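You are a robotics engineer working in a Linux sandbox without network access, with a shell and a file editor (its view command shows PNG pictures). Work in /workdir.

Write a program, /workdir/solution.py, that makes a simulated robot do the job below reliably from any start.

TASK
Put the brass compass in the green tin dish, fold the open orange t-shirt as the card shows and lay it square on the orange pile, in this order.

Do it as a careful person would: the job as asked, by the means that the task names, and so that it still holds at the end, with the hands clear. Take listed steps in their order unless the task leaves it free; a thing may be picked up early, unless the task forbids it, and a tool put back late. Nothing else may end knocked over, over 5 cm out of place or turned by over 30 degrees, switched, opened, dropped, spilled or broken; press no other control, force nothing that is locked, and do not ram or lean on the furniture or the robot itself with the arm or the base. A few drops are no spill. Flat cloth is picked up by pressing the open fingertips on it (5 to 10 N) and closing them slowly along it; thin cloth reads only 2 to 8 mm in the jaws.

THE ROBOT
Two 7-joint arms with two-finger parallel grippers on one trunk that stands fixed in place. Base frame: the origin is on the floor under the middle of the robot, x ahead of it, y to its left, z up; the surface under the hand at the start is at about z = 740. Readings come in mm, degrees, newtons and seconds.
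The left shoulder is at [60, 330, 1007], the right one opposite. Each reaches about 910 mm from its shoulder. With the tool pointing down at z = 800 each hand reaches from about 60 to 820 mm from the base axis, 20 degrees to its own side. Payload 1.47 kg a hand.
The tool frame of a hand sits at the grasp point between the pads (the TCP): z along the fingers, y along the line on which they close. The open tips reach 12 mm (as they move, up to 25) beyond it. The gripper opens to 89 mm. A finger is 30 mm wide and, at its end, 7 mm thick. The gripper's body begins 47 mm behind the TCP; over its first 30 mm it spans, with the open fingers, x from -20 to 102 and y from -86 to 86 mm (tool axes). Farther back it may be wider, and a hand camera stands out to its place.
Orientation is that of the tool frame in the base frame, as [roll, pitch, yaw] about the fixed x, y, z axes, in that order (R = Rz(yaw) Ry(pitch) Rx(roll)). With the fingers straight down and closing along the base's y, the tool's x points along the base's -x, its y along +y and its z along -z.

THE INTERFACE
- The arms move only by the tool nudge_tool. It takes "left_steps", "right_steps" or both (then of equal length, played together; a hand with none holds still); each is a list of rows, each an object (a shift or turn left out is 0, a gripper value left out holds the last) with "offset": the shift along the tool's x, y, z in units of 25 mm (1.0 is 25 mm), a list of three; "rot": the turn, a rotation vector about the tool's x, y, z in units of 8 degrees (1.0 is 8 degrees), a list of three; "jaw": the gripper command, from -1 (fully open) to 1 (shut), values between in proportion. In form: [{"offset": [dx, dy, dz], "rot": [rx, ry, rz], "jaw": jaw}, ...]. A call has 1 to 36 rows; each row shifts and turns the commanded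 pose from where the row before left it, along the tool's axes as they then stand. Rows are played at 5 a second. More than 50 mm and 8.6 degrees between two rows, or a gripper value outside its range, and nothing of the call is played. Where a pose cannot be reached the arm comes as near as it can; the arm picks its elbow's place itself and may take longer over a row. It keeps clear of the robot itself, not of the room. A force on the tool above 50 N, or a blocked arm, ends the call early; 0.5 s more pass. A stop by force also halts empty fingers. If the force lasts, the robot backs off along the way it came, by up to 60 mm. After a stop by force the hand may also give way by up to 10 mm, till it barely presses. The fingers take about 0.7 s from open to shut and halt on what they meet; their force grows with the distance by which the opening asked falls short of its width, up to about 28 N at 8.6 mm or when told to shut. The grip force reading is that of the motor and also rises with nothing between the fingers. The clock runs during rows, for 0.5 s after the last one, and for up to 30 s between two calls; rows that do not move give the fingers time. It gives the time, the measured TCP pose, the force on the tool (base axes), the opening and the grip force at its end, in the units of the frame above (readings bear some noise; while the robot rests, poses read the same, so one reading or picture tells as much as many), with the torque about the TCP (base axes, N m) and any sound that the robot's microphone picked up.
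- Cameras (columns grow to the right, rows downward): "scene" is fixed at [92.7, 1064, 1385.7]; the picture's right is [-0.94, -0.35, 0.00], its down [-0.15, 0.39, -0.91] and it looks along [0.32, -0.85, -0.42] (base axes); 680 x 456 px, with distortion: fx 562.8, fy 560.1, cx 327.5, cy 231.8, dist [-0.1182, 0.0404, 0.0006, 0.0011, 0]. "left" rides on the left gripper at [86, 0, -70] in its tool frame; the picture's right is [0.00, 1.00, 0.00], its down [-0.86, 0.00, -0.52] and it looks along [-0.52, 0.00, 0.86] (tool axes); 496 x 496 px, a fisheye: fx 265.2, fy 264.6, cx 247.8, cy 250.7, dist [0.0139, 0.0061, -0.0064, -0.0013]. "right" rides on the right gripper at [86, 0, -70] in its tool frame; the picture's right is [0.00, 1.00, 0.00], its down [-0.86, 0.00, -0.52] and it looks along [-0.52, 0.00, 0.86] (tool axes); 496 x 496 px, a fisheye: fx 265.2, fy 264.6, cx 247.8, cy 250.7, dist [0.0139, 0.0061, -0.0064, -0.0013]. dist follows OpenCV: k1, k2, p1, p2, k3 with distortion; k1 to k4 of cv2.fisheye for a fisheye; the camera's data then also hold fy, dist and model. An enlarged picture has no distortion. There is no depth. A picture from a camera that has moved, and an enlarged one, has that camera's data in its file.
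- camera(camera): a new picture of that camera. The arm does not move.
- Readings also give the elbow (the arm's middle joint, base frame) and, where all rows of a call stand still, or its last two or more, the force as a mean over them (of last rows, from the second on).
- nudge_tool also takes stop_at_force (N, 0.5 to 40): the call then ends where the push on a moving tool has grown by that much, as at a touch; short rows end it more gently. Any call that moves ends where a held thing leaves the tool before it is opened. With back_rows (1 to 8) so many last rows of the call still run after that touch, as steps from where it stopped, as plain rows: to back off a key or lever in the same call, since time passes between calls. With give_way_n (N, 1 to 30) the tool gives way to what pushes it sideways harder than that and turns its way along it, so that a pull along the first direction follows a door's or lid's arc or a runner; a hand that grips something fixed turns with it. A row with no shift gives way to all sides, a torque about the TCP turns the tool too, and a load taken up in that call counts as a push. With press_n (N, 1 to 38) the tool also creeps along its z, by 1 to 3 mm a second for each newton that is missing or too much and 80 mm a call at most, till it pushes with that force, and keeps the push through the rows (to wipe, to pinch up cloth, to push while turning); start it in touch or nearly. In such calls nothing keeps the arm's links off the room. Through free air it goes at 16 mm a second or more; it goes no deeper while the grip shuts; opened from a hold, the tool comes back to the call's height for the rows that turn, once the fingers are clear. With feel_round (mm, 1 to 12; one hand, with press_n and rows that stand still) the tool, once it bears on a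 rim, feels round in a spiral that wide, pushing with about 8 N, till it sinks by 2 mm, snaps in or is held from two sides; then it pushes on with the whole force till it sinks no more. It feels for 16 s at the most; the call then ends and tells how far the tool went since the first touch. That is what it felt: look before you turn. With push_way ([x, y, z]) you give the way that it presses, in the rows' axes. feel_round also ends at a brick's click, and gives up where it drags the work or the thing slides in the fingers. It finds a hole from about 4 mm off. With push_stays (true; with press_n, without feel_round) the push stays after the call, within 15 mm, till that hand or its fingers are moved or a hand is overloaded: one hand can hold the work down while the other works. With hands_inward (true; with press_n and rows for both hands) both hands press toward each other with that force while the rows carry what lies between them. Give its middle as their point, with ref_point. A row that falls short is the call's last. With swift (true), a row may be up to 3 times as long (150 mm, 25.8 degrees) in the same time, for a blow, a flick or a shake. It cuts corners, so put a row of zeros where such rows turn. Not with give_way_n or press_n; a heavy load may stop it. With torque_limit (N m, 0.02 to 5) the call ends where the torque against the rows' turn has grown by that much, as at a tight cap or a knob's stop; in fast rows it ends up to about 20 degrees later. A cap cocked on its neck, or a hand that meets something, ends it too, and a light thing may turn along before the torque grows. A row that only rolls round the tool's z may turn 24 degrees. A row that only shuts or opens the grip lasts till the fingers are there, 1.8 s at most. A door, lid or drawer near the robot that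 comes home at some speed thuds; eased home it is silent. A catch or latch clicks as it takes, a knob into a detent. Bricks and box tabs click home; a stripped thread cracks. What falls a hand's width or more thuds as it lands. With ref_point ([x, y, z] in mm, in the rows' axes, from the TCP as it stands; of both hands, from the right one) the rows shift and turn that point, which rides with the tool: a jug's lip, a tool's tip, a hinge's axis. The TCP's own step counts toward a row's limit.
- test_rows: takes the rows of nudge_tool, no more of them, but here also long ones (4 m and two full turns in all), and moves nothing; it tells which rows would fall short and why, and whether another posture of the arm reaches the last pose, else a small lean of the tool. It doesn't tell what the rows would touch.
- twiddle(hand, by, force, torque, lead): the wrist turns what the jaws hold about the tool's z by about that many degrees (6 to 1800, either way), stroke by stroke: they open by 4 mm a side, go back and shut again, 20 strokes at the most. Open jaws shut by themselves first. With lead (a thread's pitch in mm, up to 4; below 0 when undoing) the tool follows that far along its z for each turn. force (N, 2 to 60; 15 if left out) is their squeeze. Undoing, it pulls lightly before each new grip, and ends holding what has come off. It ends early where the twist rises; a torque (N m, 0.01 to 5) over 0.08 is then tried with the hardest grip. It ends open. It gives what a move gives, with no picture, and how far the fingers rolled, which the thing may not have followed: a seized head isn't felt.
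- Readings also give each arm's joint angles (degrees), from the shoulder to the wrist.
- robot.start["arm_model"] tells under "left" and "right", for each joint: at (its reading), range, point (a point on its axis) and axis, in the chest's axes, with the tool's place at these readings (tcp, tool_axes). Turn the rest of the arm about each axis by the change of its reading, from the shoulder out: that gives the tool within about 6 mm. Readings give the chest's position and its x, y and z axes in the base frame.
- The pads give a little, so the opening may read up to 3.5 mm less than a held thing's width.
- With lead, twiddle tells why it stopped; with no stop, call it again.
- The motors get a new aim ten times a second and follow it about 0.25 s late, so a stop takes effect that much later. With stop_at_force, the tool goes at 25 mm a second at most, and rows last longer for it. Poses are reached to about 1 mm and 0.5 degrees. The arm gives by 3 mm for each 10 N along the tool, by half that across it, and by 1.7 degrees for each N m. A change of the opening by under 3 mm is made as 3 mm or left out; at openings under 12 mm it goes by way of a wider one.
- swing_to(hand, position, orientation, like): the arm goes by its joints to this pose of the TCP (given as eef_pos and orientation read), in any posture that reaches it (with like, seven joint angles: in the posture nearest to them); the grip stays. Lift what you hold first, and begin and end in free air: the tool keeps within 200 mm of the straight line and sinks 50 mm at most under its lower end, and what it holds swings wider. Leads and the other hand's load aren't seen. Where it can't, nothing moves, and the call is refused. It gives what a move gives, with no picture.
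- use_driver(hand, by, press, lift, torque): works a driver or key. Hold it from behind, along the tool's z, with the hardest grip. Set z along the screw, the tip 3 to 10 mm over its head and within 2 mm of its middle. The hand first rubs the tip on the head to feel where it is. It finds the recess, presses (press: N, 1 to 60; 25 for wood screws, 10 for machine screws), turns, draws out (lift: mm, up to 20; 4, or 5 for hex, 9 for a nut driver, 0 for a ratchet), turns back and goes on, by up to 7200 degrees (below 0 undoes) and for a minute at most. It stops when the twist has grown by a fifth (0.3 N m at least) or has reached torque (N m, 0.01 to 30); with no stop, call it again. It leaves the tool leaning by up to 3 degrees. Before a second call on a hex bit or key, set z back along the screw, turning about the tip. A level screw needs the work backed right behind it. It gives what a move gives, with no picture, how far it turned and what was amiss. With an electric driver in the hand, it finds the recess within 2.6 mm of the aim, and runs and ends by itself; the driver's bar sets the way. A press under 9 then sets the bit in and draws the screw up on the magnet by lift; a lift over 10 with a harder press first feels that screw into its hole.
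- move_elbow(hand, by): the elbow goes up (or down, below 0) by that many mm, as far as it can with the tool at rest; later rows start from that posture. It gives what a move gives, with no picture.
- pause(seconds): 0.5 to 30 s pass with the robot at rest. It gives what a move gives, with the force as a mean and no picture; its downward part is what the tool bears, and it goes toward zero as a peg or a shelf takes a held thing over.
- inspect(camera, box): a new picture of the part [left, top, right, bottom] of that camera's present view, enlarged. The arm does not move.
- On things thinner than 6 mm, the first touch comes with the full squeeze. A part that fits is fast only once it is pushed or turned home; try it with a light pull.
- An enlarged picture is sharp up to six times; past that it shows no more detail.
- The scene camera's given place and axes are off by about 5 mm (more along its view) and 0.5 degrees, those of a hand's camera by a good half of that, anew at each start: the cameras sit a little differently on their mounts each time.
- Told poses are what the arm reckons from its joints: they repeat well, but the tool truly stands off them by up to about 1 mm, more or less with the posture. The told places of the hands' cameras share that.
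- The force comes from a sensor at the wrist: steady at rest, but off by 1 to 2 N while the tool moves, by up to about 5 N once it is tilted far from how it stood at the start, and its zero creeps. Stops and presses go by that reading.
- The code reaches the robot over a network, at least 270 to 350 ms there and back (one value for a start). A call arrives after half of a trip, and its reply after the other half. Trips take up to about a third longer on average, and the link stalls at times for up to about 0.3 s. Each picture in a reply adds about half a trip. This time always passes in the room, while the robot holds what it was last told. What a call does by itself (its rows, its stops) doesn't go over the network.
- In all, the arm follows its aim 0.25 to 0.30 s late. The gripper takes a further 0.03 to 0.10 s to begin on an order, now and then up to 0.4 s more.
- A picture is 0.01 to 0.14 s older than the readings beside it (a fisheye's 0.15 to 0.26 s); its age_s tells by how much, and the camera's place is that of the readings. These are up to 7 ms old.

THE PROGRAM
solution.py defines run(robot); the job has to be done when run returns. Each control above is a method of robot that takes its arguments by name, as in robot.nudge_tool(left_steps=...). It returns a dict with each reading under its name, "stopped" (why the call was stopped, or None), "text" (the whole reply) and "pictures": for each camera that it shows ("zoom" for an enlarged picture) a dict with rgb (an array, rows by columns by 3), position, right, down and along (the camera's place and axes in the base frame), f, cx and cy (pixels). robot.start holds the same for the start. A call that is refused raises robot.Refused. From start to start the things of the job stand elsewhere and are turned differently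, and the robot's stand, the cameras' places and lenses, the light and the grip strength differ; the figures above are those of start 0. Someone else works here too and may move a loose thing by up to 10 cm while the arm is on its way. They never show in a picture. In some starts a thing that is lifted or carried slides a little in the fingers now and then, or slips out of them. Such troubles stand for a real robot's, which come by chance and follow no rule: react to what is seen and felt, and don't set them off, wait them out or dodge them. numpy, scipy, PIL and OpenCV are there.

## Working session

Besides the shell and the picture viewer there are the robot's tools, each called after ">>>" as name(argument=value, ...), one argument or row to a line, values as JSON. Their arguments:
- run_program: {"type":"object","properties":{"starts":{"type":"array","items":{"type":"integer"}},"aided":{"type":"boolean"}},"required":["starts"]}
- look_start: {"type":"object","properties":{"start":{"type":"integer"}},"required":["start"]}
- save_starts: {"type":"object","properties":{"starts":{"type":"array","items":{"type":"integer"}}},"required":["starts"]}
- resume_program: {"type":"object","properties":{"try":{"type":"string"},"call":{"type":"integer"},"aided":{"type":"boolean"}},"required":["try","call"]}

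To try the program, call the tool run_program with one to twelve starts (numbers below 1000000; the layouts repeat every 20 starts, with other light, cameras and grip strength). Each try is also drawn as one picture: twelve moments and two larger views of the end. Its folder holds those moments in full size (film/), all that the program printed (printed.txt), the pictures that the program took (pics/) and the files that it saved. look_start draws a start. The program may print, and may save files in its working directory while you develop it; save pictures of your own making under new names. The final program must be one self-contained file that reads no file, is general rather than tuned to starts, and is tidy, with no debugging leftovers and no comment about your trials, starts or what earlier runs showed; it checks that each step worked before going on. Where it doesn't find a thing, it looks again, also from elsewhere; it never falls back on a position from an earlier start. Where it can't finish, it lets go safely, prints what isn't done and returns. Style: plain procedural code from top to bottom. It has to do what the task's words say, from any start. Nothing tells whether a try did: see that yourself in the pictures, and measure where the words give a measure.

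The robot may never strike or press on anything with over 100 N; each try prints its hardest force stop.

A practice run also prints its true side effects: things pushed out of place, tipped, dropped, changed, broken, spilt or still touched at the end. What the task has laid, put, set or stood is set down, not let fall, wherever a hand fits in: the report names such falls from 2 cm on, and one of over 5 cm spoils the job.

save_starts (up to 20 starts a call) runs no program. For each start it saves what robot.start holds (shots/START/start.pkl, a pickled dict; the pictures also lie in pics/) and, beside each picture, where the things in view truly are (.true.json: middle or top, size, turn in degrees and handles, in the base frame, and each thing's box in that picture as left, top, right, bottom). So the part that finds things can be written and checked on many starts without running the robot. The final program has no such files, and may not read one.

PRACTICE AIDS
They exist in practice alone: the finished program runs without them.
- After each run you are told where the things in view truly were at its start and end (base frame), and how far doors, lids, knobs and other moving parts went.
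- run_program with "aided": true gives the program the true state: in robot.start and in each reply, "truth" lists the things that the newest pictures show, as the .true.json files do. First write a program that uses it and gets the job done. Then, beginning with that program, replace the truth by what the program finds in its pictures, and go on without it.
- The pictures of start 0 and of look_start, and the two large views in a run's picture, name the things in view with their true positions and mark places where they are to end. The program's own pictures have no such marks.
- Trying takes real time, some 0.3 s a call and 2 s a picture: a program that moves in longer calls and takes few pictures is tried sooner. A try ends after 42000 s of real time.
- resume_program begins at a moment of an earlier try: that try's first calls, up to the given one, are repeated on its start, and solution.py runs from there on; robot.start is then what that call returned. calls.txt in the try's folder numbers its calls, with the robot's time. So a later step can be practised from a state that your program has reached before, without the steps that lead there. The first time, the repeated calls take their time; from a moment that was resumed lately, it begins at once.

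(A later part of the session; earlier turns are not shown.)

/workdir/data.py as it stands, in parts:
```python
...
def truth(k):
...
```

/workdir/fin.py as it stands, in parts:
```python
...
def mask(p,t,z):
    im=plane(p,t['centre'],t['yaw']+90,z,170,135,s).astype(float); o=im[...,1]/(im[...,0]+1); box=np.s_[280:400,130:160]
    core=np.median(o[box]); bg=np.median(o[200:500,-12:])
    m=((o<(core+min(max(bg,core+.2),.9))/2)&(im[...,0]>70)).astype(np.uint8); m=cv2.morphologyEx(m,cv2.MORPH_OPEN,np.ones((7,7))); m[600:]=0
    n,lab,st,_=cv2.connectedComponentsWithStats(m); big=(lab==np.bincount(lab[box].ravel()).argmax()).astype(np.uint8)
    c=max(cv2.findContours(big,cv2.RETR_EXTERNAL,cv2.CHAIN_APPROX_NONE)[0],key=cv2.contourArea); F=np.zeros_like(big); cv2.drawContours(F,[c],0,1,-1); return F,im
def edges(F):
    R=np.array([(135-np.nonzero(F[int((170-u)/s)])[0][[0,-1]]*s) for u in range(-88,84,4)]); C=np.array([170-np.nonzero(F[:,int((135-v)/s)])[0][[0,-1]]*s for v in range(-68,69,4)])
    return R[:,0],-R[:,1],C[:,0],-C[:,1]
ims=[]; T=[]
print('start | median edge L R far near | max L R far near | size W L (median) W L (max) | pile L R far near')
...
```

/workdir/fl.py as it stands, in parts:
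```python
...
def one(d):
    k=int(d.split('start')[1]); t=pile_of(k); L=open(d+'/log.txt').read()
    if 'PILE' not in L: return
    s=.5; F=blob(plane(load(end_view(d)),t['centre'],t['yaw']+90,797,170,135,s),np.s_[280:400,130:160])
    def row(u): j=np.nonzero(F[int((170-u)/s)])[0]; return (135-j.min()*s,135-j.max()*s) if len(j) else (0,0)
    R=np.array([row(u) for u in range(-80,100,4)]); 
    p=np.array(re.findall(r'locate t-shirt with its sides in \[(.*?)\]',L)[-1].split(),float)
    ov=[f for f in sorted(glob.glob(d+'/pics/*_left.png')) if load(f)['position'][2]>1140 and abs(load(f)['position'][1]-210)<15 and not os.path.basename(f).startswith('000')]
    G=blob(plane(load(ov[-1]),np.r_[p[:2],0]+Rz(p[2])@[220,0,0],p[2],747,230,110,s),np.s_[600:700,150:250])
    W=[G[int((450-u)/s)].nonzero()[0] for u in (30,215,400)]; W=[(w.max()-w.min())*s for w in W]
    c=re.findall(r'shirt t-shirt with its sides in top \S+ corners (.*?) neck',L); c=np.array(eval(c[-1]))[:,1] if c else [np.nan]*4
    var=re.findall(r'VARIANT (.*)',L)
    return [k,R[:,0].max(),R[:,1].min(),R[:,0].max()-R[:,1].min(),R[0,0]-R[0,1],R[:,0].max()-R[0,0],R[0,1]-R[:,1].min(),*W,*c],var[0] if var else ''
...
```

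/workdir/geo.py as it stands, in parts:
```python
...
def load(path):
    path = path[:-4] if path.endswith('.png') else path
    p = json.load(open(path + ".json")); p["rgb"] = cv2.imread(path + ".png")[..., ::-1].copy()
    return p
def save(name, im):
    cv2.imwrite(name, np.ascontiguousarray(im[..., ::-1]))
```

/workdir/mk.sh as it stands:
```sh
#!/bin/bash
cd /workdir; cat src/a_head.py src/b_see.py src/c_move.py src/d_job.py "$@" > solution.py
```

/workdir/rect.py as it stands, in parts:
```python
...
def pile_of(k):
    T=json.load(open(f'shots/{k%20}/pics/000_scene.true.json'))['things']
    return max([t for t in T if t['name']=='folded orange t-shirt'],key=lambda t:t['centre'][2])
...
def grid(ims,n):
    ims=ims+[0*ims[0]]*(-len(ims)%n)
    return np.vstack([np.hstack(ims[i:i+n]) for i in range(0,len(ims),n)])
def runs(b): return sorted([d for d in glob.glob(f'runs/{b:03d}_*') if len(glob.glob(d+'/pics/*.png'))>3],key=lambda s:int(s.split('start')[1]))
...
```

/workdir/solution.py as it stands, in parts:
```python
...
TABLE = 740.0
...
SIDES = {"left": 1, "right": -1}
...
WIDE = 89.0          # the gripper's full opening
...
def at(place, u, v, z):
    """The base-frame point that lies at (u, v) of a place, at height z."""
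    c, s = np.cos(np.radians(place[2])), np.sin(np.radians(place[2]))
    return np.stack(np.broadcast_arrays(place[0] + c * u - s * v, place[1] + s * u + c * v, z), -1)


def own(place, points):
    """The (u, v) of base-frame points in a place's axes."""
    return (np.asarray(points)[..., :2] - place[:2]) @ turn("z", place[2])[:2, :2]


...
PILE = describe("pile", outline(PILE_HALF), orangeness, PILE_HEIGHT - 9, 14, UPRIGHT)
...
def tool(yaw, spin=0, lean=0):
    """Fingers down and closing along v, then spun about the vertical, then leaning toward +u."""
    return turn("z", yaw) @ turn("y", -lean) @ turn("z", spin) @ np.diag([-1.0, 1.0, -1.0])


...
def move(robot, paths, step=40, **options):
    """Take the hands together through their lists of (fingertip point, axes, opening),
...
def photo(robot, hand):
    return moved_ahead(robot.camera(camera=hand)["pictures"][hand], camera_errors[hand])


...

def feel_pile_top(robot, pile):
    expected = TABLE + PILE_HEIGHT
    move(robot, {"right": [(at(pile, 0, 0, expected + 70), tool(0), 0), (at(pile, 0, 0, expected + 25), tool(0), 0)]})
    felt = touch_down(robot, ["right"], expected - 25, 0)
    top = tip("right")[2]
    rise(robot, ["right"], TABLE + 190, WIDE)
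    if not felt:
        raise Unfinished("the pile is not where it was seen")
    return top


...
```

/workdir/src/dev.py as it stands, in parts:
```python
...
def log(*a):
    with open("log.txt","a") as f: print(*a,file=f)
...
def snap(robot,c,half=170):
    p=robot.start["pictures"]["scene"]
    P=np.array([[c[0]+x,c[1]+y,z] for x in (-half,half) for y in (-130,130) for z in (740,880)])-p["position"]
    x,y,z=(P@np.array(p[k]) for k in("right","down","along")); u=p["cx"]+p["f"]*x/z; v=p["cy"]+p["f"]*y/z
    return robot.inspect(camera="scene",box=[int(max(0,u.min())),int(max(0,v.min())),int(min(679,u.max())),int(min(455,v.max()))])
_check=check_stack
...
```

```bash
cd /workdir; python fin.py 27; cat runs/027_start1055/calls.txt | tail -32; cat rect.py
```

```text
start | median edge L R far near | max L R far near | size W L (median) W L (max) | pile L R far near
1048   92   88  102  112 |  105   92  114  113 |  180  215  197  227 |   88   91   99  111 | out 13
1049   84   89  104  114 |   90   96  116  116 |  174  218  186  232 |   88   90   96  114 | out 12
1050   92   92   94  124 |   96   98  106  130 |  184  218  194  236 |   96   84   97  112 | out 13
1051   88   91   94  122 |   98   94  104  122 |  180  216  193  227 |   92   88   94  114 | out 10
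1052   80  104  108  108 |   90  110  123  110 |  184  215  200  234 |   84   95  101  110 | out 16
1053   84   92  100  116 |   92  106  112  118 |  176  216  197  230 |   90   90   96  115 | out 14
1054   92   88  104  112 |  103   94  114  114 |  180  216  198  228 |   90   92   99  110 | out 10
1055   82  102  108  112 |   89  112  121  124 |  184  221  200  245 |   84   96  100  112 | out 12
1056   98   82  110  106 |  112   88  122  107 |  181  215  201  228 |   90   88  104  106 | out 14
1057   92   90  104  112 |   96   98  116  116 |  183  216  195  232 |   93   86   98  112 | out 12
1058   88   86  107  111 |   90  100  122  112 |  174  218  190  234 |   88   90   99  111 | out 14
1059   88   88  101  118 |   92   99  112  120 |  176  219  190  232 |   92   87   94  116 | out 11
mean   89   91  103  114 |   96   99  115  117 |  180  217  195  232 |   89   90   98  112 |
47 93.8 s nudge_tool
48 96.1 s nudge_tool
49 97.4 s nudge_tool
50 100.7 s nudge_tool
51 101.0 s camera
52 104.4 s swing_to
53 106.5 s nudge_tool
54 106.8 s camera
55 113.2 s swing_to
56 115.8 s nudge_tool
57 116.2 s camera
58 116.7 s camera
59 118.4 s nudge_tool
60 125.3 s nudge_tool
61 126.6 s nudge_tool
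62 129.9 s nudge_tool
63 133.5 s nudge_tool
64 134.8 s nudge_tool
65 135.2 s camera
66 138.9 s nudge_tool
67 141.2 s nudge_tool
68 143.7 s nudge_tool
69 146.2 s nudge_tool
70 147.7 s nudge_tool
71 155.0 s swing_to
72 161.2 s swing_to
73 162.5 s nudge_tool
74 162.9 s camera
75 164.3 s nudge_tool
76 164.8 s camera
77 167.3 s nudge_tool
78 167.7 s camera
import sys,glob,os,json,cv2,numpy as np
from geo import *
def Rz(a):
    a=np.radians(a); return np.array([[np.cos(a),-np.sin(a),0],[np.sin(a),np.cos(a),0],[0,0,1]])
def pile_of(k):
    T=json.load(open(f'shots/{k%20}/pics/000_scene.true.json'))['things']
    return max([t for t in T if t['name']=='folded orange t-shirt'],key=lambda t:t['centre'][2])
def plane(pic,c,yaw,z,hu,hv,s):
    U,V=np.meshgrid(np.arange(hu,-hu,-s),np.arange(hv,-hv,-s),indexing='ij')
    P=np.stack([U,V,0*U],-1)@Rz(yaw).T+[c[0],c[1],z]
    u,v=project(pic,P)
    return cv2.remap(pic['rgb'],u.astype(np.float32),v.astype(np.float32),cv2.INTER_CUBIC)
def grid(ims,n):
    ims=ims+[0*ims[0]]*(-len(ims)%n)
    return np.vstack([np.hstack(ims[i:i+n]) for i in range(0,len(ims),n)])
def runs(b): return sorted([d for d in glob.glob(f'runs/{b:03d}_*') if len(glob.glob(d+'/pics/*.png'))>3],key=lambda s:int(s.split('start')[1]))
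def end_view(d):
    import re
    L=open(d+'/log.txt').read() if os.path.exists(d+'/log.txt') else None
    fs=sorted(glob.glob(d+'/pics/*.png')); z=[i for i,f in enumerate(fs) if 'zoom' in f]
    z=[i for i in z if i+1<len(fs)]
    if z: return fs[z[-1]+1]
    t=pile_of(int(d.split('start')[1])); R=[f for f in fs if 'right' in f][-3:]
    return min(R,key=lambda f:np.linalg.norm(np.array(load(f)['position'])-[t['centre'][0]-86,t['centre'][1],1135]))
if __name__=="__main__":
    ims=[]
    for d in runs(int(sys.argv[1])):
        k=int(d.split('start')[1]); t=pile_of(k); fs=sorted(glob.glob(d+"/pics/*_right.png"))
        for i in sys.argv[2].split(','):
            s=.8; im=plane(load(end_view(d)),t['centre'],t['yaw']+90,795,160,130,s)
            cv2.rectangle(im,(int((130-94.5)/s),int((160-114.5)/s)),(int((130+94.5)/s),int((160+114.5)/s)),(0,0,255),1)
            cv2.putText(im,str(k),(5,20),0,.7,(0,0,255),2); ims.append(im)
    save('view/a.jpg',grid(ims,6))
```

View /workdir/view/a.jpg

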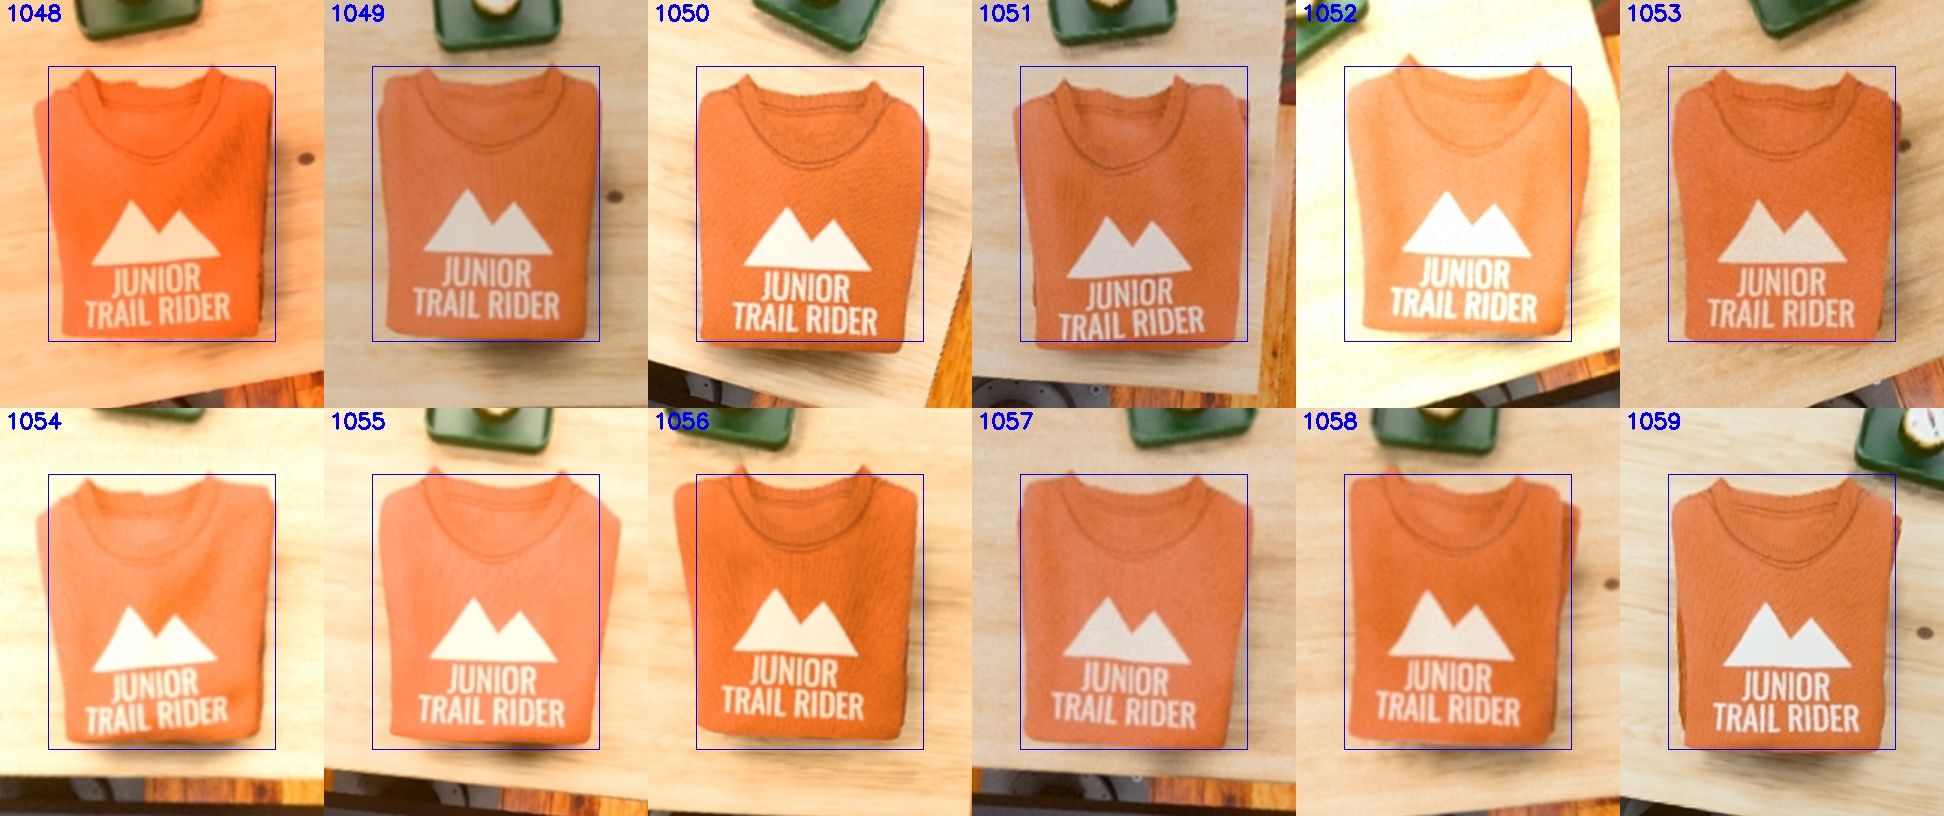

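```bash
cd /workdir; cat > exp/s1.py <<'E'


# ---- experiment: push the shoulders in from the sides
VAR={}
def variant(robot,k):
    VAR.update(k=k,u=(72,55)[k%2],mode=("flat","down","up")[k//2%3]); log("VARIANT",VAR)
def shot(robot,pile,tag):
    move(robot,{"left":[(np.array([450,150,TABLE+300.]),tool(0),WIDE)],"right":[(np.array([np.clip(pile[0],300,620),pile[1],TABLE+300.]),tool(0),WIDE)]})
    p=photo(robot,"right"); import pickle; pickle.dump({k:v for k,v in p.items()},open("shot_%s.pkl"%tag,"wb"))
    z=snap(robot,pile); cv2.imwrite("side_%s.png"%tag,z["pictures"]["zoom"]["rgb"][...,::-1]); t=robot.truth.get("orange t-shirt")
    if t: log("   SHOT",tag,"top",t["top_z"],"corners",np.round(own(pile,t["own_corners"])).tolist())
def push(robot,pile,top,face,u,mode):
    def path(*pts): return {h:[(at(pile,u,SIDES[h]*(v+51.5),top+z),tool(pile[2]),WIDE) for v,z in pts] for h in SIDES}
    z0,z1={"flat":(-6,-6),"down":(12,-8),"up":(-12,2)}[mode]
    z0+=13;z1+=13   # the open tips reach 13 mm less far than shut ones
    z0-=13;z1-=13
    move(robot,path((128,110),(128,z0)))
    move(robot,path((105,z0),(face,z1),(face,z1),(face+30,z1)),step=8)
    move(robot,path((face+30,110)))
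def check_stack(robot,pile,top):
    log("   PILE",*np.round(pile,1),round(top,1))
    shot(robot,pile,0)
    for i,face in enumerate((84,74)):
        push(robot,pile,top,face,VAR["u"],VAR["mode"]); shot(robot,pile,i+1)
    _check(robot,pile,top)
E
./mk.sh src/dev.py exp/s1.py; python -c "
import ast;ast.parse(open('solution.py').read())"
python - <<'E'
import json
for k in range(12,24):
    T=json.load(open(f'/workdir/shots/{k%20}/pics/000_scene.true.json'))['things']
    print(k%20,[(t['name'][:14],[round(x) for x in t.get('centre',[])]) for t in T if 't-shirt' not in t['name']], [[round(x) for x in t['centre']] for t in T if 'folded' in t['name']][-1:])
E
```

```text
12 [('brass compass', [363, -168, 791]), ('compass dish', []), ('green tin dish', [604, -73, 750]), ('folding card', [794, -1, 873])] [[376, -173, 750]]
13 [('brass compass', [422, -116, 791]), ('compass dish', []), ('green tin dish', [644, -216, 750]), ('folding card', [826, -103, 873])] [[434, -119, 750]]
14 [('brass compass', [344, -270, 791]), ('compass dish', []), ('green tin dish', [600, -254, 750]), ('folding card', [793, -130, 873])] [[359, -272, 750]]
15 [('brass compass', [350, -144, 791]), ('compass dish', []), ('green tin dish', [571, -125, 750]), ('folding card', [785, -31, 873])] [[368, -140, 750]]
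16 [('brass compass', [388, -221, 791]), ('compass dish', []), ('green tin dish', [609, -144, 750]), ('folding card', [788, -76, 873])] [[404, -220, 750]]
17 [('brass compass', [338, -149, 791]), ('compass dish', []), ('green tin dish', [570, -193, 750]), ('folding card', [784, -102, 873])] [[354, -148, 750]]
18 [('brass compass', [426, -194, 791]), ('compass dish', []), ('green tin dish', [647, -200, 750])] [[441, -202, 750]]
19 [('brass compass', [378, -155, 791]), ('compass dish', []), ('green tin dish', [594, -264, 750]), ('folding card', [787, -142, 873])] [[394, -147, 750]]
0 [('brass compass', [410, -119, 791]), ('compass dish', []), ('green tin dish', [671, -208, 750])] [[427, -115, 750]]
1 [('brass compass', [354, -209, 791]), ('compass dish', []), ('green tin dish', [596, -239, 750]), ('folding card', [785, -140, 873])] [[371, -202, 750]]
2 [('brass compass', [424, -266, 791]), ('compass dish', []), ('green tin dish', [649, -274, 750]), ('folding card', [823, -178, 873])] [[439, -261, 750]]
3 [('brass compass', [445, -240, 791]), ('compass dish', []), ('green tin dish', [684, -304, 750])] [[460, -240, 750]]
```

>>> run_program(
  starts=[172,173,174,175,176,177,178,179,180,181,182,183],
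  aided=true,
)

```text
start 172: the program ran to its end; ended at 189 s after 90 calls; force stops 0; side effects: none; picture: runs/028_start172/film.png
truly, at the start (base frame, mm): brass compass middle [363.0, -168.0, 791.0], turned -82.0 degrees; compass dish top [604.0, -73.0, 744.0], turned -71.0 degrees; orange t-shirt middle [471.0, 266.0, 742.0], its own corners (two of the hem, then the upper outer ends) [[221.0, 403.0, 742.0], [261.0, 72.0, 742.0], [616.0, 29.0, 743.0], [554.0, 530.0, 743.0]], the middle of its top edge [672.0, 291.0, 742.0], 100% lying open; folded orange t-shirt middle [366.0, -174.0, 771.0], turned -106.0 degrees; folded orange t-shirt middle [376.0, -173.0, 750.0], turned -108.0 degrees; green tin dish middle [604.0, -73.0, 750.0], turned -71.0 degrees; folding card middle [794.0, -1.0, 873.0], turned -87.0 degrees
truly, at the end (base frame, mm): brass compass middle [600.0, -71.0, 753.0], turned -63.0 degrees; compass dish top [604.0, -73.0, 744.0], turned -71.0 degrees; orange t-shirt middle [360.0, -178.0, 793.0], its own corners (two of the hem, then the upper outer ends) [[468.0, -183.0, 794.0], [451.0, -224.0, 793.0], [426.0, -162.0, 796.0], [383.0, -223.0, 795.0]], the middle of its top edge [465.0, -199.0, 793.0], 26% lying open; folded orange t-shirt middle [366.0, -174.0, 771.0], turned -106.0 degrees; folded orange t-shirt middle [376.0, -173.0, 750.0], turned -108.0 degrees; green tin dish middle [604.0, -73.0, 750.0], turned -71.0 degrees; folding card middle [794.0, -1.0, 873.0], turned -87.0 degrees
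Done: the compass is in the dish and the folded t-shirt lies on the pile.

start 173: the program ran to its end; ended at 193 s after 90 calls; force stops 0; side effects: none; picture: runs/028_start173/film.png
truly, at the start (base frame, mm): brass compass middle [422.0, -116.0, 791.0], turned -86.0 degrees; compass dish top [644.0, -216.0, 744.0], turned -84.0 degrees; orange t-shirt middle [521.0, 266.0, 742.0], its own corners (two of the hem, then the upper outer ends) [[271.0, 403.0, 742.0], [311.0, 72.0, 742.0], [666.0, 29.0, 743.0], [604.0, 531.0, 743.0]], the middle of its top edge [722.0, 291.0, 742.0], 100% lying open; green tin dish middle [644.0, -216.0, 750.0], turned -84.0 degrees; folded orange t-shirt middle [425.0, -122.0, 771.0], turned -110.0 degrees; folded orange t-shirt middle [434.0, -119.0, 750.0], turned -113.0 degrees; folding card middle [826.0, -103.0, 873.0], turned -89.0 degrees
truly, at the end (base frame, mm): brass compass middle [643.0, -219.0, 753.0], turned -81.0 degrees; compass dish top [644.0, -216.0, 744.0], turned -84.0 degrees; orange t-shirt middle [421.0, -117.0, 794.0], its own corners (two of the hem, then the upper outer ends) [[531.0, -127.0, 790.0], [500.0, -190.0, 792.0], [463.0, -157.0, 788.0], [465.0, -127.0, 787.0]], the middle of its top edge [524.0, -150.0, 786.0], 27% lying open; folded orange t-shirt middle [424.0, -122.0, 771.0], turned -110.0 degrees; folded orange t-shirt middle [434.0, -119.0, 750.0], turned -113.0 degrees; green tin dish middle [644.0, -216.0, 750.0], turned -84.0 degrees
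Done: the compass is in the dish and the folded t-shirt lies on the pile.

start 174: the program ran to its end; ended at 193 s after 90 calls; force stops 0; side effects: none; picture: runs/028_start174/film.png
truly, at the start (base frame, mm): brass compass middle [344.0, -270.0, 791.0], turned -66.0 degrees; compass dish top [600.0, -254.0, 744.0], turned -98.0 degrees; orange t-shirt middle [471.0, 166.0, 742.0], its own corners (two of the hem, then the upper outer ends) [[221.0, 303.0, 742.0], [262.0, -28.0, 742.0], [616.0, -71.0, 743.0], [554.0, 430.0, 743.0]], the middle of its top edge [672.0, 191.0, 742.0], 100% lying open; green tin dish middle [600.0, -254.0, 750.0], turned -98.0 degrees; folded orange t-shirt middle [349.0, -275.0, 771.0], turned -89.0 degrees; folded orange t-shirt middle [359.0, -272.0, 750.0], turned -92.0 degrees; folding card middle [793.0, -130.0, 873.0], turned -91.0 degrees
truly, at the end (base frame, mm): brass compass middle [597.0, -255.0, 753.0], turned -73.0 degrees; compass dish top [600.0, -254.0, 744.0], turned -98.0 degrees; orange t-shirt middle [341.0, -275.0, 793.0], its own corners (two of the hem, then the upper outer ends) [[450.0, -235.0, 789.0], [447.0, -326.0, 788.0], [378.0, -270.0, 797.0], [394.0, -312.0, 794.0]], the middle of its top edge [446.0, -275.0, 787.0], 27% lying open; folded orange t-shirt middle [349.0, -275.0, 771.0], turned -89.0 degrees; folded orange t-shirt middle [359.0, -272.0, 750.0], turned -92.0 degrees; green tin dish middle [600.0, -254.0, 750.0], turned -98.0 degrees; folding card middle [793.0, -130.0, 873.0], turned -91.0 degrees
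Done: the compass is in the dish and the folded t-shirt lies on the pile.

start 175: the program ran to its end; ended at 185 s after 91 calls; force stops 0; side effects: none; picture: runs/028_start175/film.png
truly, at the start (base frame, mm): brass compass middle [350.0, -144.0, 791.0], turned -60.0 degrees; compass dish top [571.0, -125.0, 744.0], turned -91.0 degrees; orange t-shirt middle [471.0, 266.0, 742.0], its own corners (two of the hem, then the upper outer ends) [[221.0, 403.0, 742.0], [261.0, 72.0, 742.0], [616.0, 29.0, 743.0], [554.0, 530.0, 743.0]], the middle of its top edge [672.0, 291.0, 742.0], 100% lying open; folded orange t-shirt middle [356.0, -148.0, 771.0], turned -84.0 degrees; folded orange t-shirt middle [368.0, -140.0, 750.0], turned -86.0 degrees; green tin dish middle [571.0, -125.0, 750.0], turned -91.0 degrees; folding card middle [785.0, -31.0, 873.0], turned -87.0 degrees
truly, at the end (base frame, mm): brass compass middle [572.0, -123.0, 753.0], turned -62.0 degrees; compass dish top [571.0, -125.0, 744.0], turned -91.0 degrees; orange t-shirt middle [347.0, -146.0, 793.0], its own corners (two of the hem, then the upper outer ends) [[454.0, -107.0, 790.0], [456.0, -167.0, 790.0], [390.0, -93.0, 792.0], [400.0, -175.0, 801.0]], the middle of its top edge [450.0, -136.0, 791.0], 26% lying open; folded orange t-shirt middle [356.0, -148.0, 771.0], turned -84.0 degrees; folded orange t-shirt middle [368.0, -140.0, 750.0], turned -86.0 degrees; green tin dish middle [571.0, -125.0, 750.0], turned -91.0 degrees; folding card middle [785.0, -31.0, 873.0], turned -87.0 degrees
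Done: the compass is in the dish and the folded t-shirt lies on the pile.

start 176: the program ran to its end; ended at 185 s after 90 calls; force stops 0; side effects: none; picture: runs/028_start176/film.png
truly, at the start (base frame, mm): brass compass middle [388.0, -221.0, 791.0], turned -63.0 degrees; compass dish top [609.0, -144.0, 744.0], turned -98.0 degrees; orange t-shirt middle [471.0, 216.0, 742.0], its own corners (two of the hem, then the upper outer ends) [[221.0, 353.0, 742.0], [262.0, 22.0, 742.0], [616.0, -21.0, 743.0], [554.0, 480.0, 743.0]], the middle of its top edge [672.0, 241.0, 742.0], 100% lying open; folded orange t-shirt middle [393.0, -226.0, 771.0], turned -87.0 degrees; folded orange t-shirt middle [404.0, -220.0, 750.0], turned -90.0 degrees; green tin dish middle [609.0, -144.0, 750.0], turned -98.0 degrees; folding card middle [788.0, -76.0, 873.0], turned -87.0 degrees
truly, at the end (base frame, mm): brass compass middle [608.0, -146.0, 753.0], turned -72.0 degrees; compass dish top [609.0, -144.0, 744.0], turned -98.0 degrees; orange t-shirt middle [390.0, -220.0, 794.0], its own corners (two of the hem, then the upper outer ends) [[497.0, -177.0, 789.0], [493.0, -258.0, 791.0], [434.0, -189.0, 800.0], [452.0, -249.0, 793.0]], the middle of its top edge [495.0, -211.0, 788.0], 28% lying open; folded orange t-shirt middle [393.0, -226.0, 771.0], turned -87.0 degrees; folded orange t-shirt middle [404.0, -220.0, 750.0], turned -90.0 degrees; green tin dish middle [609.0, -144.0, 750.0], turned -98.0 degrees
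Done: the compass is in the dish and the folded t-shirt lies on the pile.

start 177: the program ran to its end; ended at 193 s after 91 calls; force stops 0; side effects: none; picture: runs/028_start177/film.png
truly, at the start (base frame, mm): brass compass middle [338.0, -149.0, 791.0], turned -63.0 degrees; compass dish top [570.0, -192.0, 744.0], turned -78.0 degrees; orange t-shirt middle [471.0, 266.0, 742.0], its own corners (two of the hem, then the upper outer ends) [[221.0, 403.0, 742.0], [261.0, 72.0, 742.0], [616.0, 29.0, 743.0], [554.0, 530.0, 743.0]], the middle of its top edge [672.0, 291.0, 742.0], 100% lying open; folded orange t-shirt middle [343.0, -154.0, 771.0], turned -87.0 degrees; folded orange t-shirt middle [354.0, -148.0, 750.0], turned -89.0 degrees; green tin dish middle [570.0, -192.0, 750.0], turned -78.0 degrees; folding card middle [784.0, -101.0, 873.0], turned -92.0 degrees
truly, at the end (base frame, mm): brass compass middle [571.0, -189.0, 753.0], turned -51.0 degrees; compass dish top [570.0, -192.0, 744.0], turned -78.0 degrees; orange t-shirt middle [333.0, -153.0, 794.0], its own corners (two of the hem, then the upper outer ends) [[437.0, -121.0, 788.0], [441.0, -177.0, 791.0], [372.0, -121.0, 789.0], [370.0, -172.0, 793.0]], the middle of its top edge [441.0, -146.0, 786.0], 26% lying open; folded orange t-shirt middle [343.0, -154.0, 771.0], turned -87.0 degrees; folded orange t-shirt middle [354.0, -148.0, 750.0], turned -89.0 degrees; green tin dish middle [570.0, -192.0, 750.0], turned -78.0 degrees; folding card middle [784.0, -101.0, 873.0], turned -92.0 degrees
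Done: the compass is in the dish and the folded t-shirt lies on the pile.

start 178: the program ran to its end; ended at 188 s after 90 calls; force stops 0; side effects: none; picture: runs/028_start178/film.png
truly, at the start (base frame, mm): brass compass middle [426.0, -194.0, 791.0], turned -72.0 degrees; compass dish top [647.0, -200.0, 744.0], turned -102.0 degrees; orange t-shirt middle [521.0, 166.0, 742.0], its own corners (two of the hem, then the upper outer ends) [[271.0, 303.0, 742.0], [312.0, -28.0, 742.0], [666.0, -71.0, 743.0], [604.0, 431.0, 743.0]], the middle of its top edge [722.0, 191.0, 742.0], 100% lying open; folded orange t-shirt middle [431.0, -200.0, 771.0], turned -96.0 degrees; folded orange t-shirt middle [441.0, -202.0, 750.0], turned -99.0 degrees; green tin dish middle [647.0, -200.0, 750.0], turned -102.0 degrees
truly, at the end (base frame, mm): brass compass middle [646.0, -198.0, 753.0], turned -84.0 degrees; compass dish top [647.0, -200.0, 744.0], turned -102.0 degrees; orange t-shirt middle [421.0, -206.0, 794.0], its own corners (two of the hem, then the upper outer ends) [[529.0, -201.0, 795.0], [524.0, -236.0, 792.0], [474.0, -207.0, 788.0], [451.0, -238.0, 795.0]], the middle of its top edge [527.0, -218.0, 788.0], 25% lying open; folded orange t-shirt middle [431.0, -200.0, 771.0], turned -96.0 degrees; folded orange t-shirt middle [441.0, -202.0, 750.0], turned -99.0 degrees; green tin dish middle [647.0, -200.0, 750.0], turned -102.0 degrees
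Done: the compass is in the dish and the folded t-shirt lies on the pile.

start 179: the program ran to its end; ended at 192 s after 90 calls; force stops 0; side effects: none; picture: runs/028_start179/film.png
truly, at the start (base frame, mm): brass compass middle [378.0, -155.0, 791.0], turned -56.0 degrees; compass dish top [594.0, -264.0, 744.0], turned -96.0 degrees; orange t-shirt middle [471.0, 216.0, 742.0], its own corners (two of the hem, then the upper outer ends) [[221.0, 353.0, 742.0], [262.0, 22.0, 742.0], [616.0, -21.0, 743.0], [554.0, 480.0, 743.0]], the middle of its top edge [672.0, 241.0, 742.0], 100% lying open; folded orange t-shirt middle [383.0, -159.0, 771.0], turned -80.0 degrees; folded orange t-shirt middle [394.0, -147.0, 750.0], turned -82.0 degrees; green tin dish middle [594.0, -264.0, 750.0], turned -96.0 degrees; folding card middle [787.0, -142.0, 873.0], turned -88.0 degrees
truly, at the end (base frame, mm): brass compass middle [596.0, -265.0, 753.0], turned -62.0 degrees; compass dish top [594.0, -264.0, 744.0], turned -96.0 degrees; orange t-shirt middle [374.0, -148.0, 793.0], its own corners (two of the hem, then the upper outer ends) [[475.0, -83.0, 789.0], [479.0, -159.0, 796.0], [408.0, -101.0, 795.0], [442.0, -168.0, 794.0]], the middle of its top edge [478.0, -129.0, 786.0], 27% lying open; folded orange t-shirt middle [383.0, -159.0, 771.0], turned -80.0 degrees; folded orange t-shirt middle [394.0, -147.0, 750.0], turned -82.0 degrees; green tin dish middle [594.0, -264.0, 750.0], turned -96.0 degrees; folding card middle [787.0, -142.0, 873.0], turned -88.0 degrees
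Done: the compass is in the dish and the folded t-shirt lies on the pile.

start 180: the program ran to its end; ended at 198 s after 92 calls; force stops 0; side effects: none; picture: runs/028_start180/film.png
truly, at the start (base frame, mm): brass compass middle [410.0, -119.0, 791.0], turned -60.0 degrees; compass dish top [671.0, -208.0, 744.0], turned -109.0 degrees; orange t-shirt middle [503.0, 269.0, 742.0], its own corners (two of the hem, then the upper outer ends) [[253.0, 406.0, 742.0], [293.0, 76.0, 742.0], [647.0, 32.0, 743.0], [587.0, 533.0, 743.0]], the middle of its top edge [704.0, 293.0, 742.0], 100% lying open; folded orange t-shirt middle [415.0, -124.0, 771.0], turned -84.0 degrees; folded orange t-shirt middle [427.0, -115.0, 750.0], turned -86.0 degrees; green tin dish middle [671.0, -208.0, 750.0], turned -109.0 degrees; folding card middle [853.0, 77.0, 873.0], turned -90.0 degrees
truly, at the end (base frame, mm): brass compass middle [671.0, -208.0, 753.0], turned -79.0 degrees; compass dish top [671.0, -208.0, 744.0], turned -109.0 degrees; orange t-shirt middle [408.0, -124.0, 795.0], its own corners (two of the hem, then the upper outer ends) [[512.0, -94.0, 794.0], [504.0, -149.0, 797.0], [463.0, -151.0, 795.0], [462.0, -118.0, 788.0]], the middle of its top edge [513.0, -107.0, 790.0], 26% lying open; folded orange t-shirt middle [415.0, -124.0, 771.0], turned -84.0 degrees; folded orange t-shirt middle [427.0, -115.0, 750.0], turned -86.0 degrees; green tin dish middle [671.0, -208.0, 750.0], turned -109.0 degrees
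Done: the compass is in the dish and the folded t-shirt lies on the pile.

start 181: the program ran to its end; ended at 183 s after 90 calls; force stops 0; side effects: none; picture: runs/028_start181/film.png
truly, at the start (base frame, mm): brass compass middle [354.0, -209.0, 791.0], turned -58.0 degrees; compass dish top [596.0, -239.0, 744.0], turned -113.0 degrees; orange t-shirt middle [471.0, 166.0, 742.0], its own corners (two of the hem, then the upper outer ends) [[221.0, 303.0, 742.0], [262.0, -28.0, 742.0], [616.0, -71.0, 743.0], [554.0, 430.0, 743.0]], the middle of its top edge [672.0, 191.0, 742.0], 100% lying open; folded orange t-shirt middle [359.0, -213.0, 771.0], turned -82.0 degrees; folded orange t-shirt middle [371.0, -202.0, 750.0], turned -84.0 degrees; green tin dish middle [596.0, -239.0, 750.0], turned -113.0 degrees
truly, at the end (base frame, mm): brass compass middle [596.0, -239.0, 753.0], turned -82.0 degrees; compass dish top [596.0, -239.0, 744.0], turned -113.0 degrees; orange t-shirt middle [350.0, -211.0, 795.0], its own corners (two of the hem, then the upper outer ends) [[448.0, -172.0, 792.0], [456.0, -226.0, 795.0], [401.0, -212.0, 802.0], [389.0, -170.0, 790.0]], the middle of its top edge [448.0, -198.0, 783.0], 26% lying open; folded orange t-shirt middle [359.0, -213.0, 771.0], turned -82.0 degrees; folded orange t-shirt middle [371.0, -202.0, 750.0], turned -84.0 degrees; green tin dish middle [596.0, -239.0, 750.0], turned -113.0 degrees; folding card middle [785.0, -140.0, 873.0], turned -92.0 degrees
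Done: the compass is in the dish and the folded t-shirt lies on the pile.

start 182: the program ran to its end; ended at 191 s after 90 calls; force stops 0; side effects: none; picture: runs/028_start182/film.png
truly, at the start (base frame, mm): brass compass middle [425.0, -266.0, 791.0], turned -44.0 degrees; compass dish top [649.0, -274.0, 744.0], turned -80.0 degrees; orange t-shirt middle [512.0, 180.0, 742.0], its own corners (two of the hem, then the upper outer ends) [[262.0, 317.0, 742.0], [303.0, -14.0, 742.0], [657.0, -56.0, 743.0], [595.0, 444.0, 743.0]], the middle of its top edge [713.0, 205.0, 742.0], 100% lying open; folded orange t-shirt middle [431.0, -269.0, 771.0], turned -68.0 degrees; folded orange t-shirt middle [439.0, -261.0, 750.0], turned -70.0 degrees; green tin dish middle [649.0, -274.0, 750.0], turned -80.0 degrees; folding card middle [823.0, -177.0, 873.0], turned -90.0 degrees
truly, at the end (base frame, mm): brass compass middle [648.0, -274.0, 753.0], turned -34.0 degrees; compass dish top [649.0, -274.0, 744.0], turned -80.0 degrees; orange t-shirt middle [424.0, -265.0, 795.0], its own corners (two of the hem, then the upper outer ends) [[515.0, -207.0, 790.0], [534.0, -259.0, 790.0], [466.0, -243.0, 799.0], [439.0, -221.0, 794.0]], the middle of its top edge [522.0, -219.0, 790.0], 25% lying open; folded orange t-shirt middle [431.0, -269.0, 771.0], turned -68.0 degrees; folded orange t-shirt middle [439.0, -261.0, 750.0], turned -70.0 degrees; green tin dish middle [649.0, -274.0, 750.0], turned -80.0 degrees
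Done: the compass is in the dish and the folded t-shirt lies on the pile.

start 183: the program ran to its end; ended at 191 s after 90 calls; force stops 0; side effects: none; picture: runs/028_start183/film.png
truly, at the start (base frame, mm): brass compass middle [445.0, -240.0, 791.0], turned -65.0 degrees; compass dish top [684.0, -304.0, 744.0], turned -92.0 degrees; orange t-shirt middle [553.0, 149.0, 742.0], its own corners (two of the hem, then the upper outer ends) [[304.0, 287.0, 742.0], [343.0, -43.0, 742.0], [696.0, -88.0, 743.0], [637.0, 413.0, 743.0]], the middle of its top edge [754.0, 173.0, 742.0], 100% lying open; folded orange t-shirt middle [450.0, -244.0, 771.0], turned -88.0 degrees; folded orange t-shirt middle [460.0, -240.0, 750.0], turned -91.0 degrees; green tin dish middle [684.0, -304.0, 750.0], turned -92.0 degrees
truly, at the end (base frame, mm): brass compass middle [682.0, -308.0, 753.0], turned -66.0 degrees; compass dish top [684.0, -304.0, 744.0], turned -92.0 degrees; orange t-shirt middle [453.0, -235.0, 794.0], its own corners (two of the hem, then the upper outer ends) [[571.0, -199.0, 787.0], [562.0, -278.0, 791.0], [494.0, -237.0, 798.0], [474.0, -226.0, 801.0]], the middle of its top edge [554.0, -222.0, 791.0], 26% lying open; folded orange t-shirt middle [450.0, -244.0, 771.0], turned -88.0 degrees; folded orange t-shirt middle [460.0, -240.0, 750.0], turned -91.0 degrees; green tin dish middle [684.0, -304.0, 750.0], turned -92.0 degrees
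Done: the compass is in the dish and the folded t-shirt lies on the pile.
```

```bash
cd /workdir; cp old/solution_027.py solution.py; cat > t23.py <<'E'
# t23.py BATCH: before/after side push
import sys,warnings,pickle,re; warnings.simplefilter('ignore')
from rect import *
src=open('fin.py').read().split("ims=[]; T=[]")[0]; exec(src)
rows=[]; sides=[]
for d in runs(int(sys.argv[1])):
    k=int(d.split('start')[1]); t=pile_of(k); L=open(d+'/log.txt').read()
    var=re.findall(r'VARIANT (.*)',L)[0]; tops=re.findall(r'SHOT \S+ top (\S+)',L); print(k,var,'pile_top',re.findall(r'PILE .* (\S+)\n',L))
    col=[];sc=[]
    for i,f in enumerate(sorted(glob.glob(d+'/shot_*.pkl'))):
        p=pickle.load(open(f,'rb')); p={**p,**{a:np.array(p[a]) for a in('position','right','down','along')}}
        F,im=mask(p,t,797); E=edges(F); m=[np.median(x) for x in E]; M=[x.max() for x in E]
        print('   ',i,'med %4.0f %4.0f max %4.0f %4.0f | W %4.0f Wmax %4.0f Wfold %4.0f| far %4.0f near %4.0f | top %s'%(m[0],m[1],M[0],M[1],m[0]+m[1],M[0]+M[1],E[0][3]+E[1][3],m[2],m[3],tops[i] if tops else ''))
        im=cv2.resize(im.astype(np.uint8),None,fx=.6,fy=.6,interpolation=cv2.INTER_AREA); q=.6/s
        cv2.rectangle(im,(int((135-94.5)*q),int((170-114.5)*q)),(int((135+94.5)*q),int((170+114.5)*q)),(0,0,255),1); cv2.putText(im,'%d/%d'%(k,i),(5,20),0,.7,(0,0,255),2); col.append(im[30:380])
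        cv2.putText(col[-1],'%d/%d'%(k,i),(5,20),0,.7,(0,0,255),2)
        sc.append(cv2.resize(cv2.imread(d+'/side_%d.png'%i)[...,::-1],(324,230)))
    rows.append(np.vstack(col)); sides.append(np.vstack(sc))
save('view/a.jpg',np.hstack(rows[:6])); save('view/b.jpg',np.hstack(rows[6:])); save('view/c.jpg',grid(sides,6))
E
python t23.py 28
```

```text
172 {'k': 12, 'u': 72, 'mode': 'flat'} pile_top ['777.8']
    0 med   84  100 max   92  109 | W  184 Wmax  202 Wfold  171| far  101 near  119 | top 812.0
    1 med   84  100 max   87  102 | W  183 Wmax  190 Wfold  172| far  101 near  118 | top 813.0
    2 med   81   95 max   83   99 | W  176 Wmax  182 Wfold  172| far  101 near  118 | top 815.0
173 {'k': 13, 'u': 55, 'mode': 'flat'} pile_top ['780.3']
    0 med   97   92 max  106  106 | W  188 Wmax  212 Wfold  178| far  102 near  114 | top 815.0
    1 med   95   92 max   98  104 | W  186 Wmax  202 Wfold  178| far  102 near  114 | top 816.0
    2 med   92   92 max   94  106 | W  184 Wmax  200 Wfold  178| far  103 near  113 | top 817.0
174 {'k': 14, 'u': 72, 'mode': 'down'} pile_top ['780.0']
    0 med   92   89 max   99   98 | W  180 Wmax  198 Wfold  167| far   94 near  118 | top 814.0
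    1 med   90   90 max   94  101 | W  180 Wmax  196 Wfold  168| far   95 near  118 | top 813.0
    2 med   88   90 max   92  103 | W  178 Wmax  194 Wfold  168| far   95 near  116 | top 813.0
175 {'k': 15, 'u': 55, 'mode': 'down'} pile_top ['778.9']
    0 med   93   86 max  100   97 | W  179 Wmax  198 Wfold  167| far   99 near  117 | top 815.0
    1 med   92   86 max   97   94 | W  178 Wmax  190 Wfold  167| far   99 near  116 | top 815.0
    2 med   92   84 max   96   94 | W  176 Wmax  190 Wfold  168| far   98 near  116 | top 816.0
176 {'k': 16, 'u': 72, 'mode': 'up'} pile_top ['780.9']
    0 med   96   90 max  108   98 | W  185 Wmax  206 Wfold  170| far  100 near  113 | top 813.0
    1 med   94   89 max  104   96 | W  184 Wmax  200 Wfold  170| far  100 near  113 | top 813.0
    2 med   94   88 max  102   94 | W  182 Wmax  196 Wfold  169| far   99 near  112 | top 814.0
177 {'k': 17, 'u': 55, 'mode': 'up'} pile_top ['780.1']
    0 med   92   81 max   96   87 | W  173 Wmax  184 Wfold  168| far   96 near  121 | top 814.0
    1 med   92   80 max   94   86 | W  172 Wmax  181 Wfold  168| far   96 near  120 | top 814.0
    2 med   92   80 max   93   86 | W  172 Wmax  179 Wfold  168| far   95 near  120 | top 815.0
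178 {'k': 18, 'u': 72, 'mode': 'flat'} pile_top ['780.3']
    0 med   85   92 max   86   95 | W  177 Wmax  181 Wfold  172| far   96 near  122 | top 816.0
    1 med   84   92 max   86   94 | W  177 Wmax  180 Wfold  171| far   96 near  121 | top 816.0
    2 med   85   90 max   86   93 | W  174 Wmax  180 Wfold  170| far   96 near  121 | top 816.0
179 {'k': 19, 'u': 55, 'mode': 'flat'} pile_top ['780.7']
    0 med  105   82 max  120   84 | W  186 Wmax  204 Wfold  176| far  104 near  114 | top 811.0
    1 med  102   82 max  112   84 | W  184 Wmax  196 Wfold  175| far  104 near  113 | top 815.0
    2 med  100   80 max  111   82 | W  180 Wmax  193 Wfold  175| far  106 near  113 | top 817.0
180 {'k': 0, 'u': 72, 'mode': 'flat'} pile_top ['780.1']
    0 med   90   91 max   94   97 | W  182 Wmax  190 Wfold  172| far   96 near  118 | top 817.0
    1 med   88   90 max   90   95 | W  178 Wmax  185 Wfold  172| far   96 near  118 | top 817.0
    2 med   86   86 max   90   92 | W  172 Wmax  182 Wfold  172| far   99 near  118 | top 820.0
181 {'k': 1, 'u': 55, 'mode': 'flat'} pile_top ['781.0']
    0 med   93   87 max   99   94 | W  180 Wmax  193 Wfold  167| far  100 near  123 | top 816.0
    1 med   92   86 max   96   92 | W  179 Wmax  188 Wfold  167| far  100 near  118 | top 817.0
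    2 med   89   84 max   90   86 | W  172 Wmax  177 Wfold  168| far  101 near  119 | top 821.0
182 {'k': 2, 'u': 72, 'mode': 'down'} pile_top ['780.5']
    0 med   88   80 max   95   88 | W  168 Wmax  183 Wfold  164| far  104 near  108 | top 815.0
    1 med   87   80 max   92   84 | W  167 Wmax  176 Wfold  164| far  104 near  110 | top 815.0
    2 med   87   79 max   88   81 | W  166 Wmax  169 Wfold  164| far  104 near  110 | top 816.0
183 {'k': 3, 'u': 55, 'mode': 'down'} pile_top ['780.0']
    0 med   92   84 max  100   86 | W  177 Wmax  187 Wfold  168| far  110 near  105 | top 815.0
    1 med   91   85 max   96   86 | W  176 Wmax  182 Wfold  170| far  110 near  105 | top 815.0
    2 med   91   84 max   95   86 | W  176 Wmax  182 Wfold  170| far  108 near  105 | top 815.0
```

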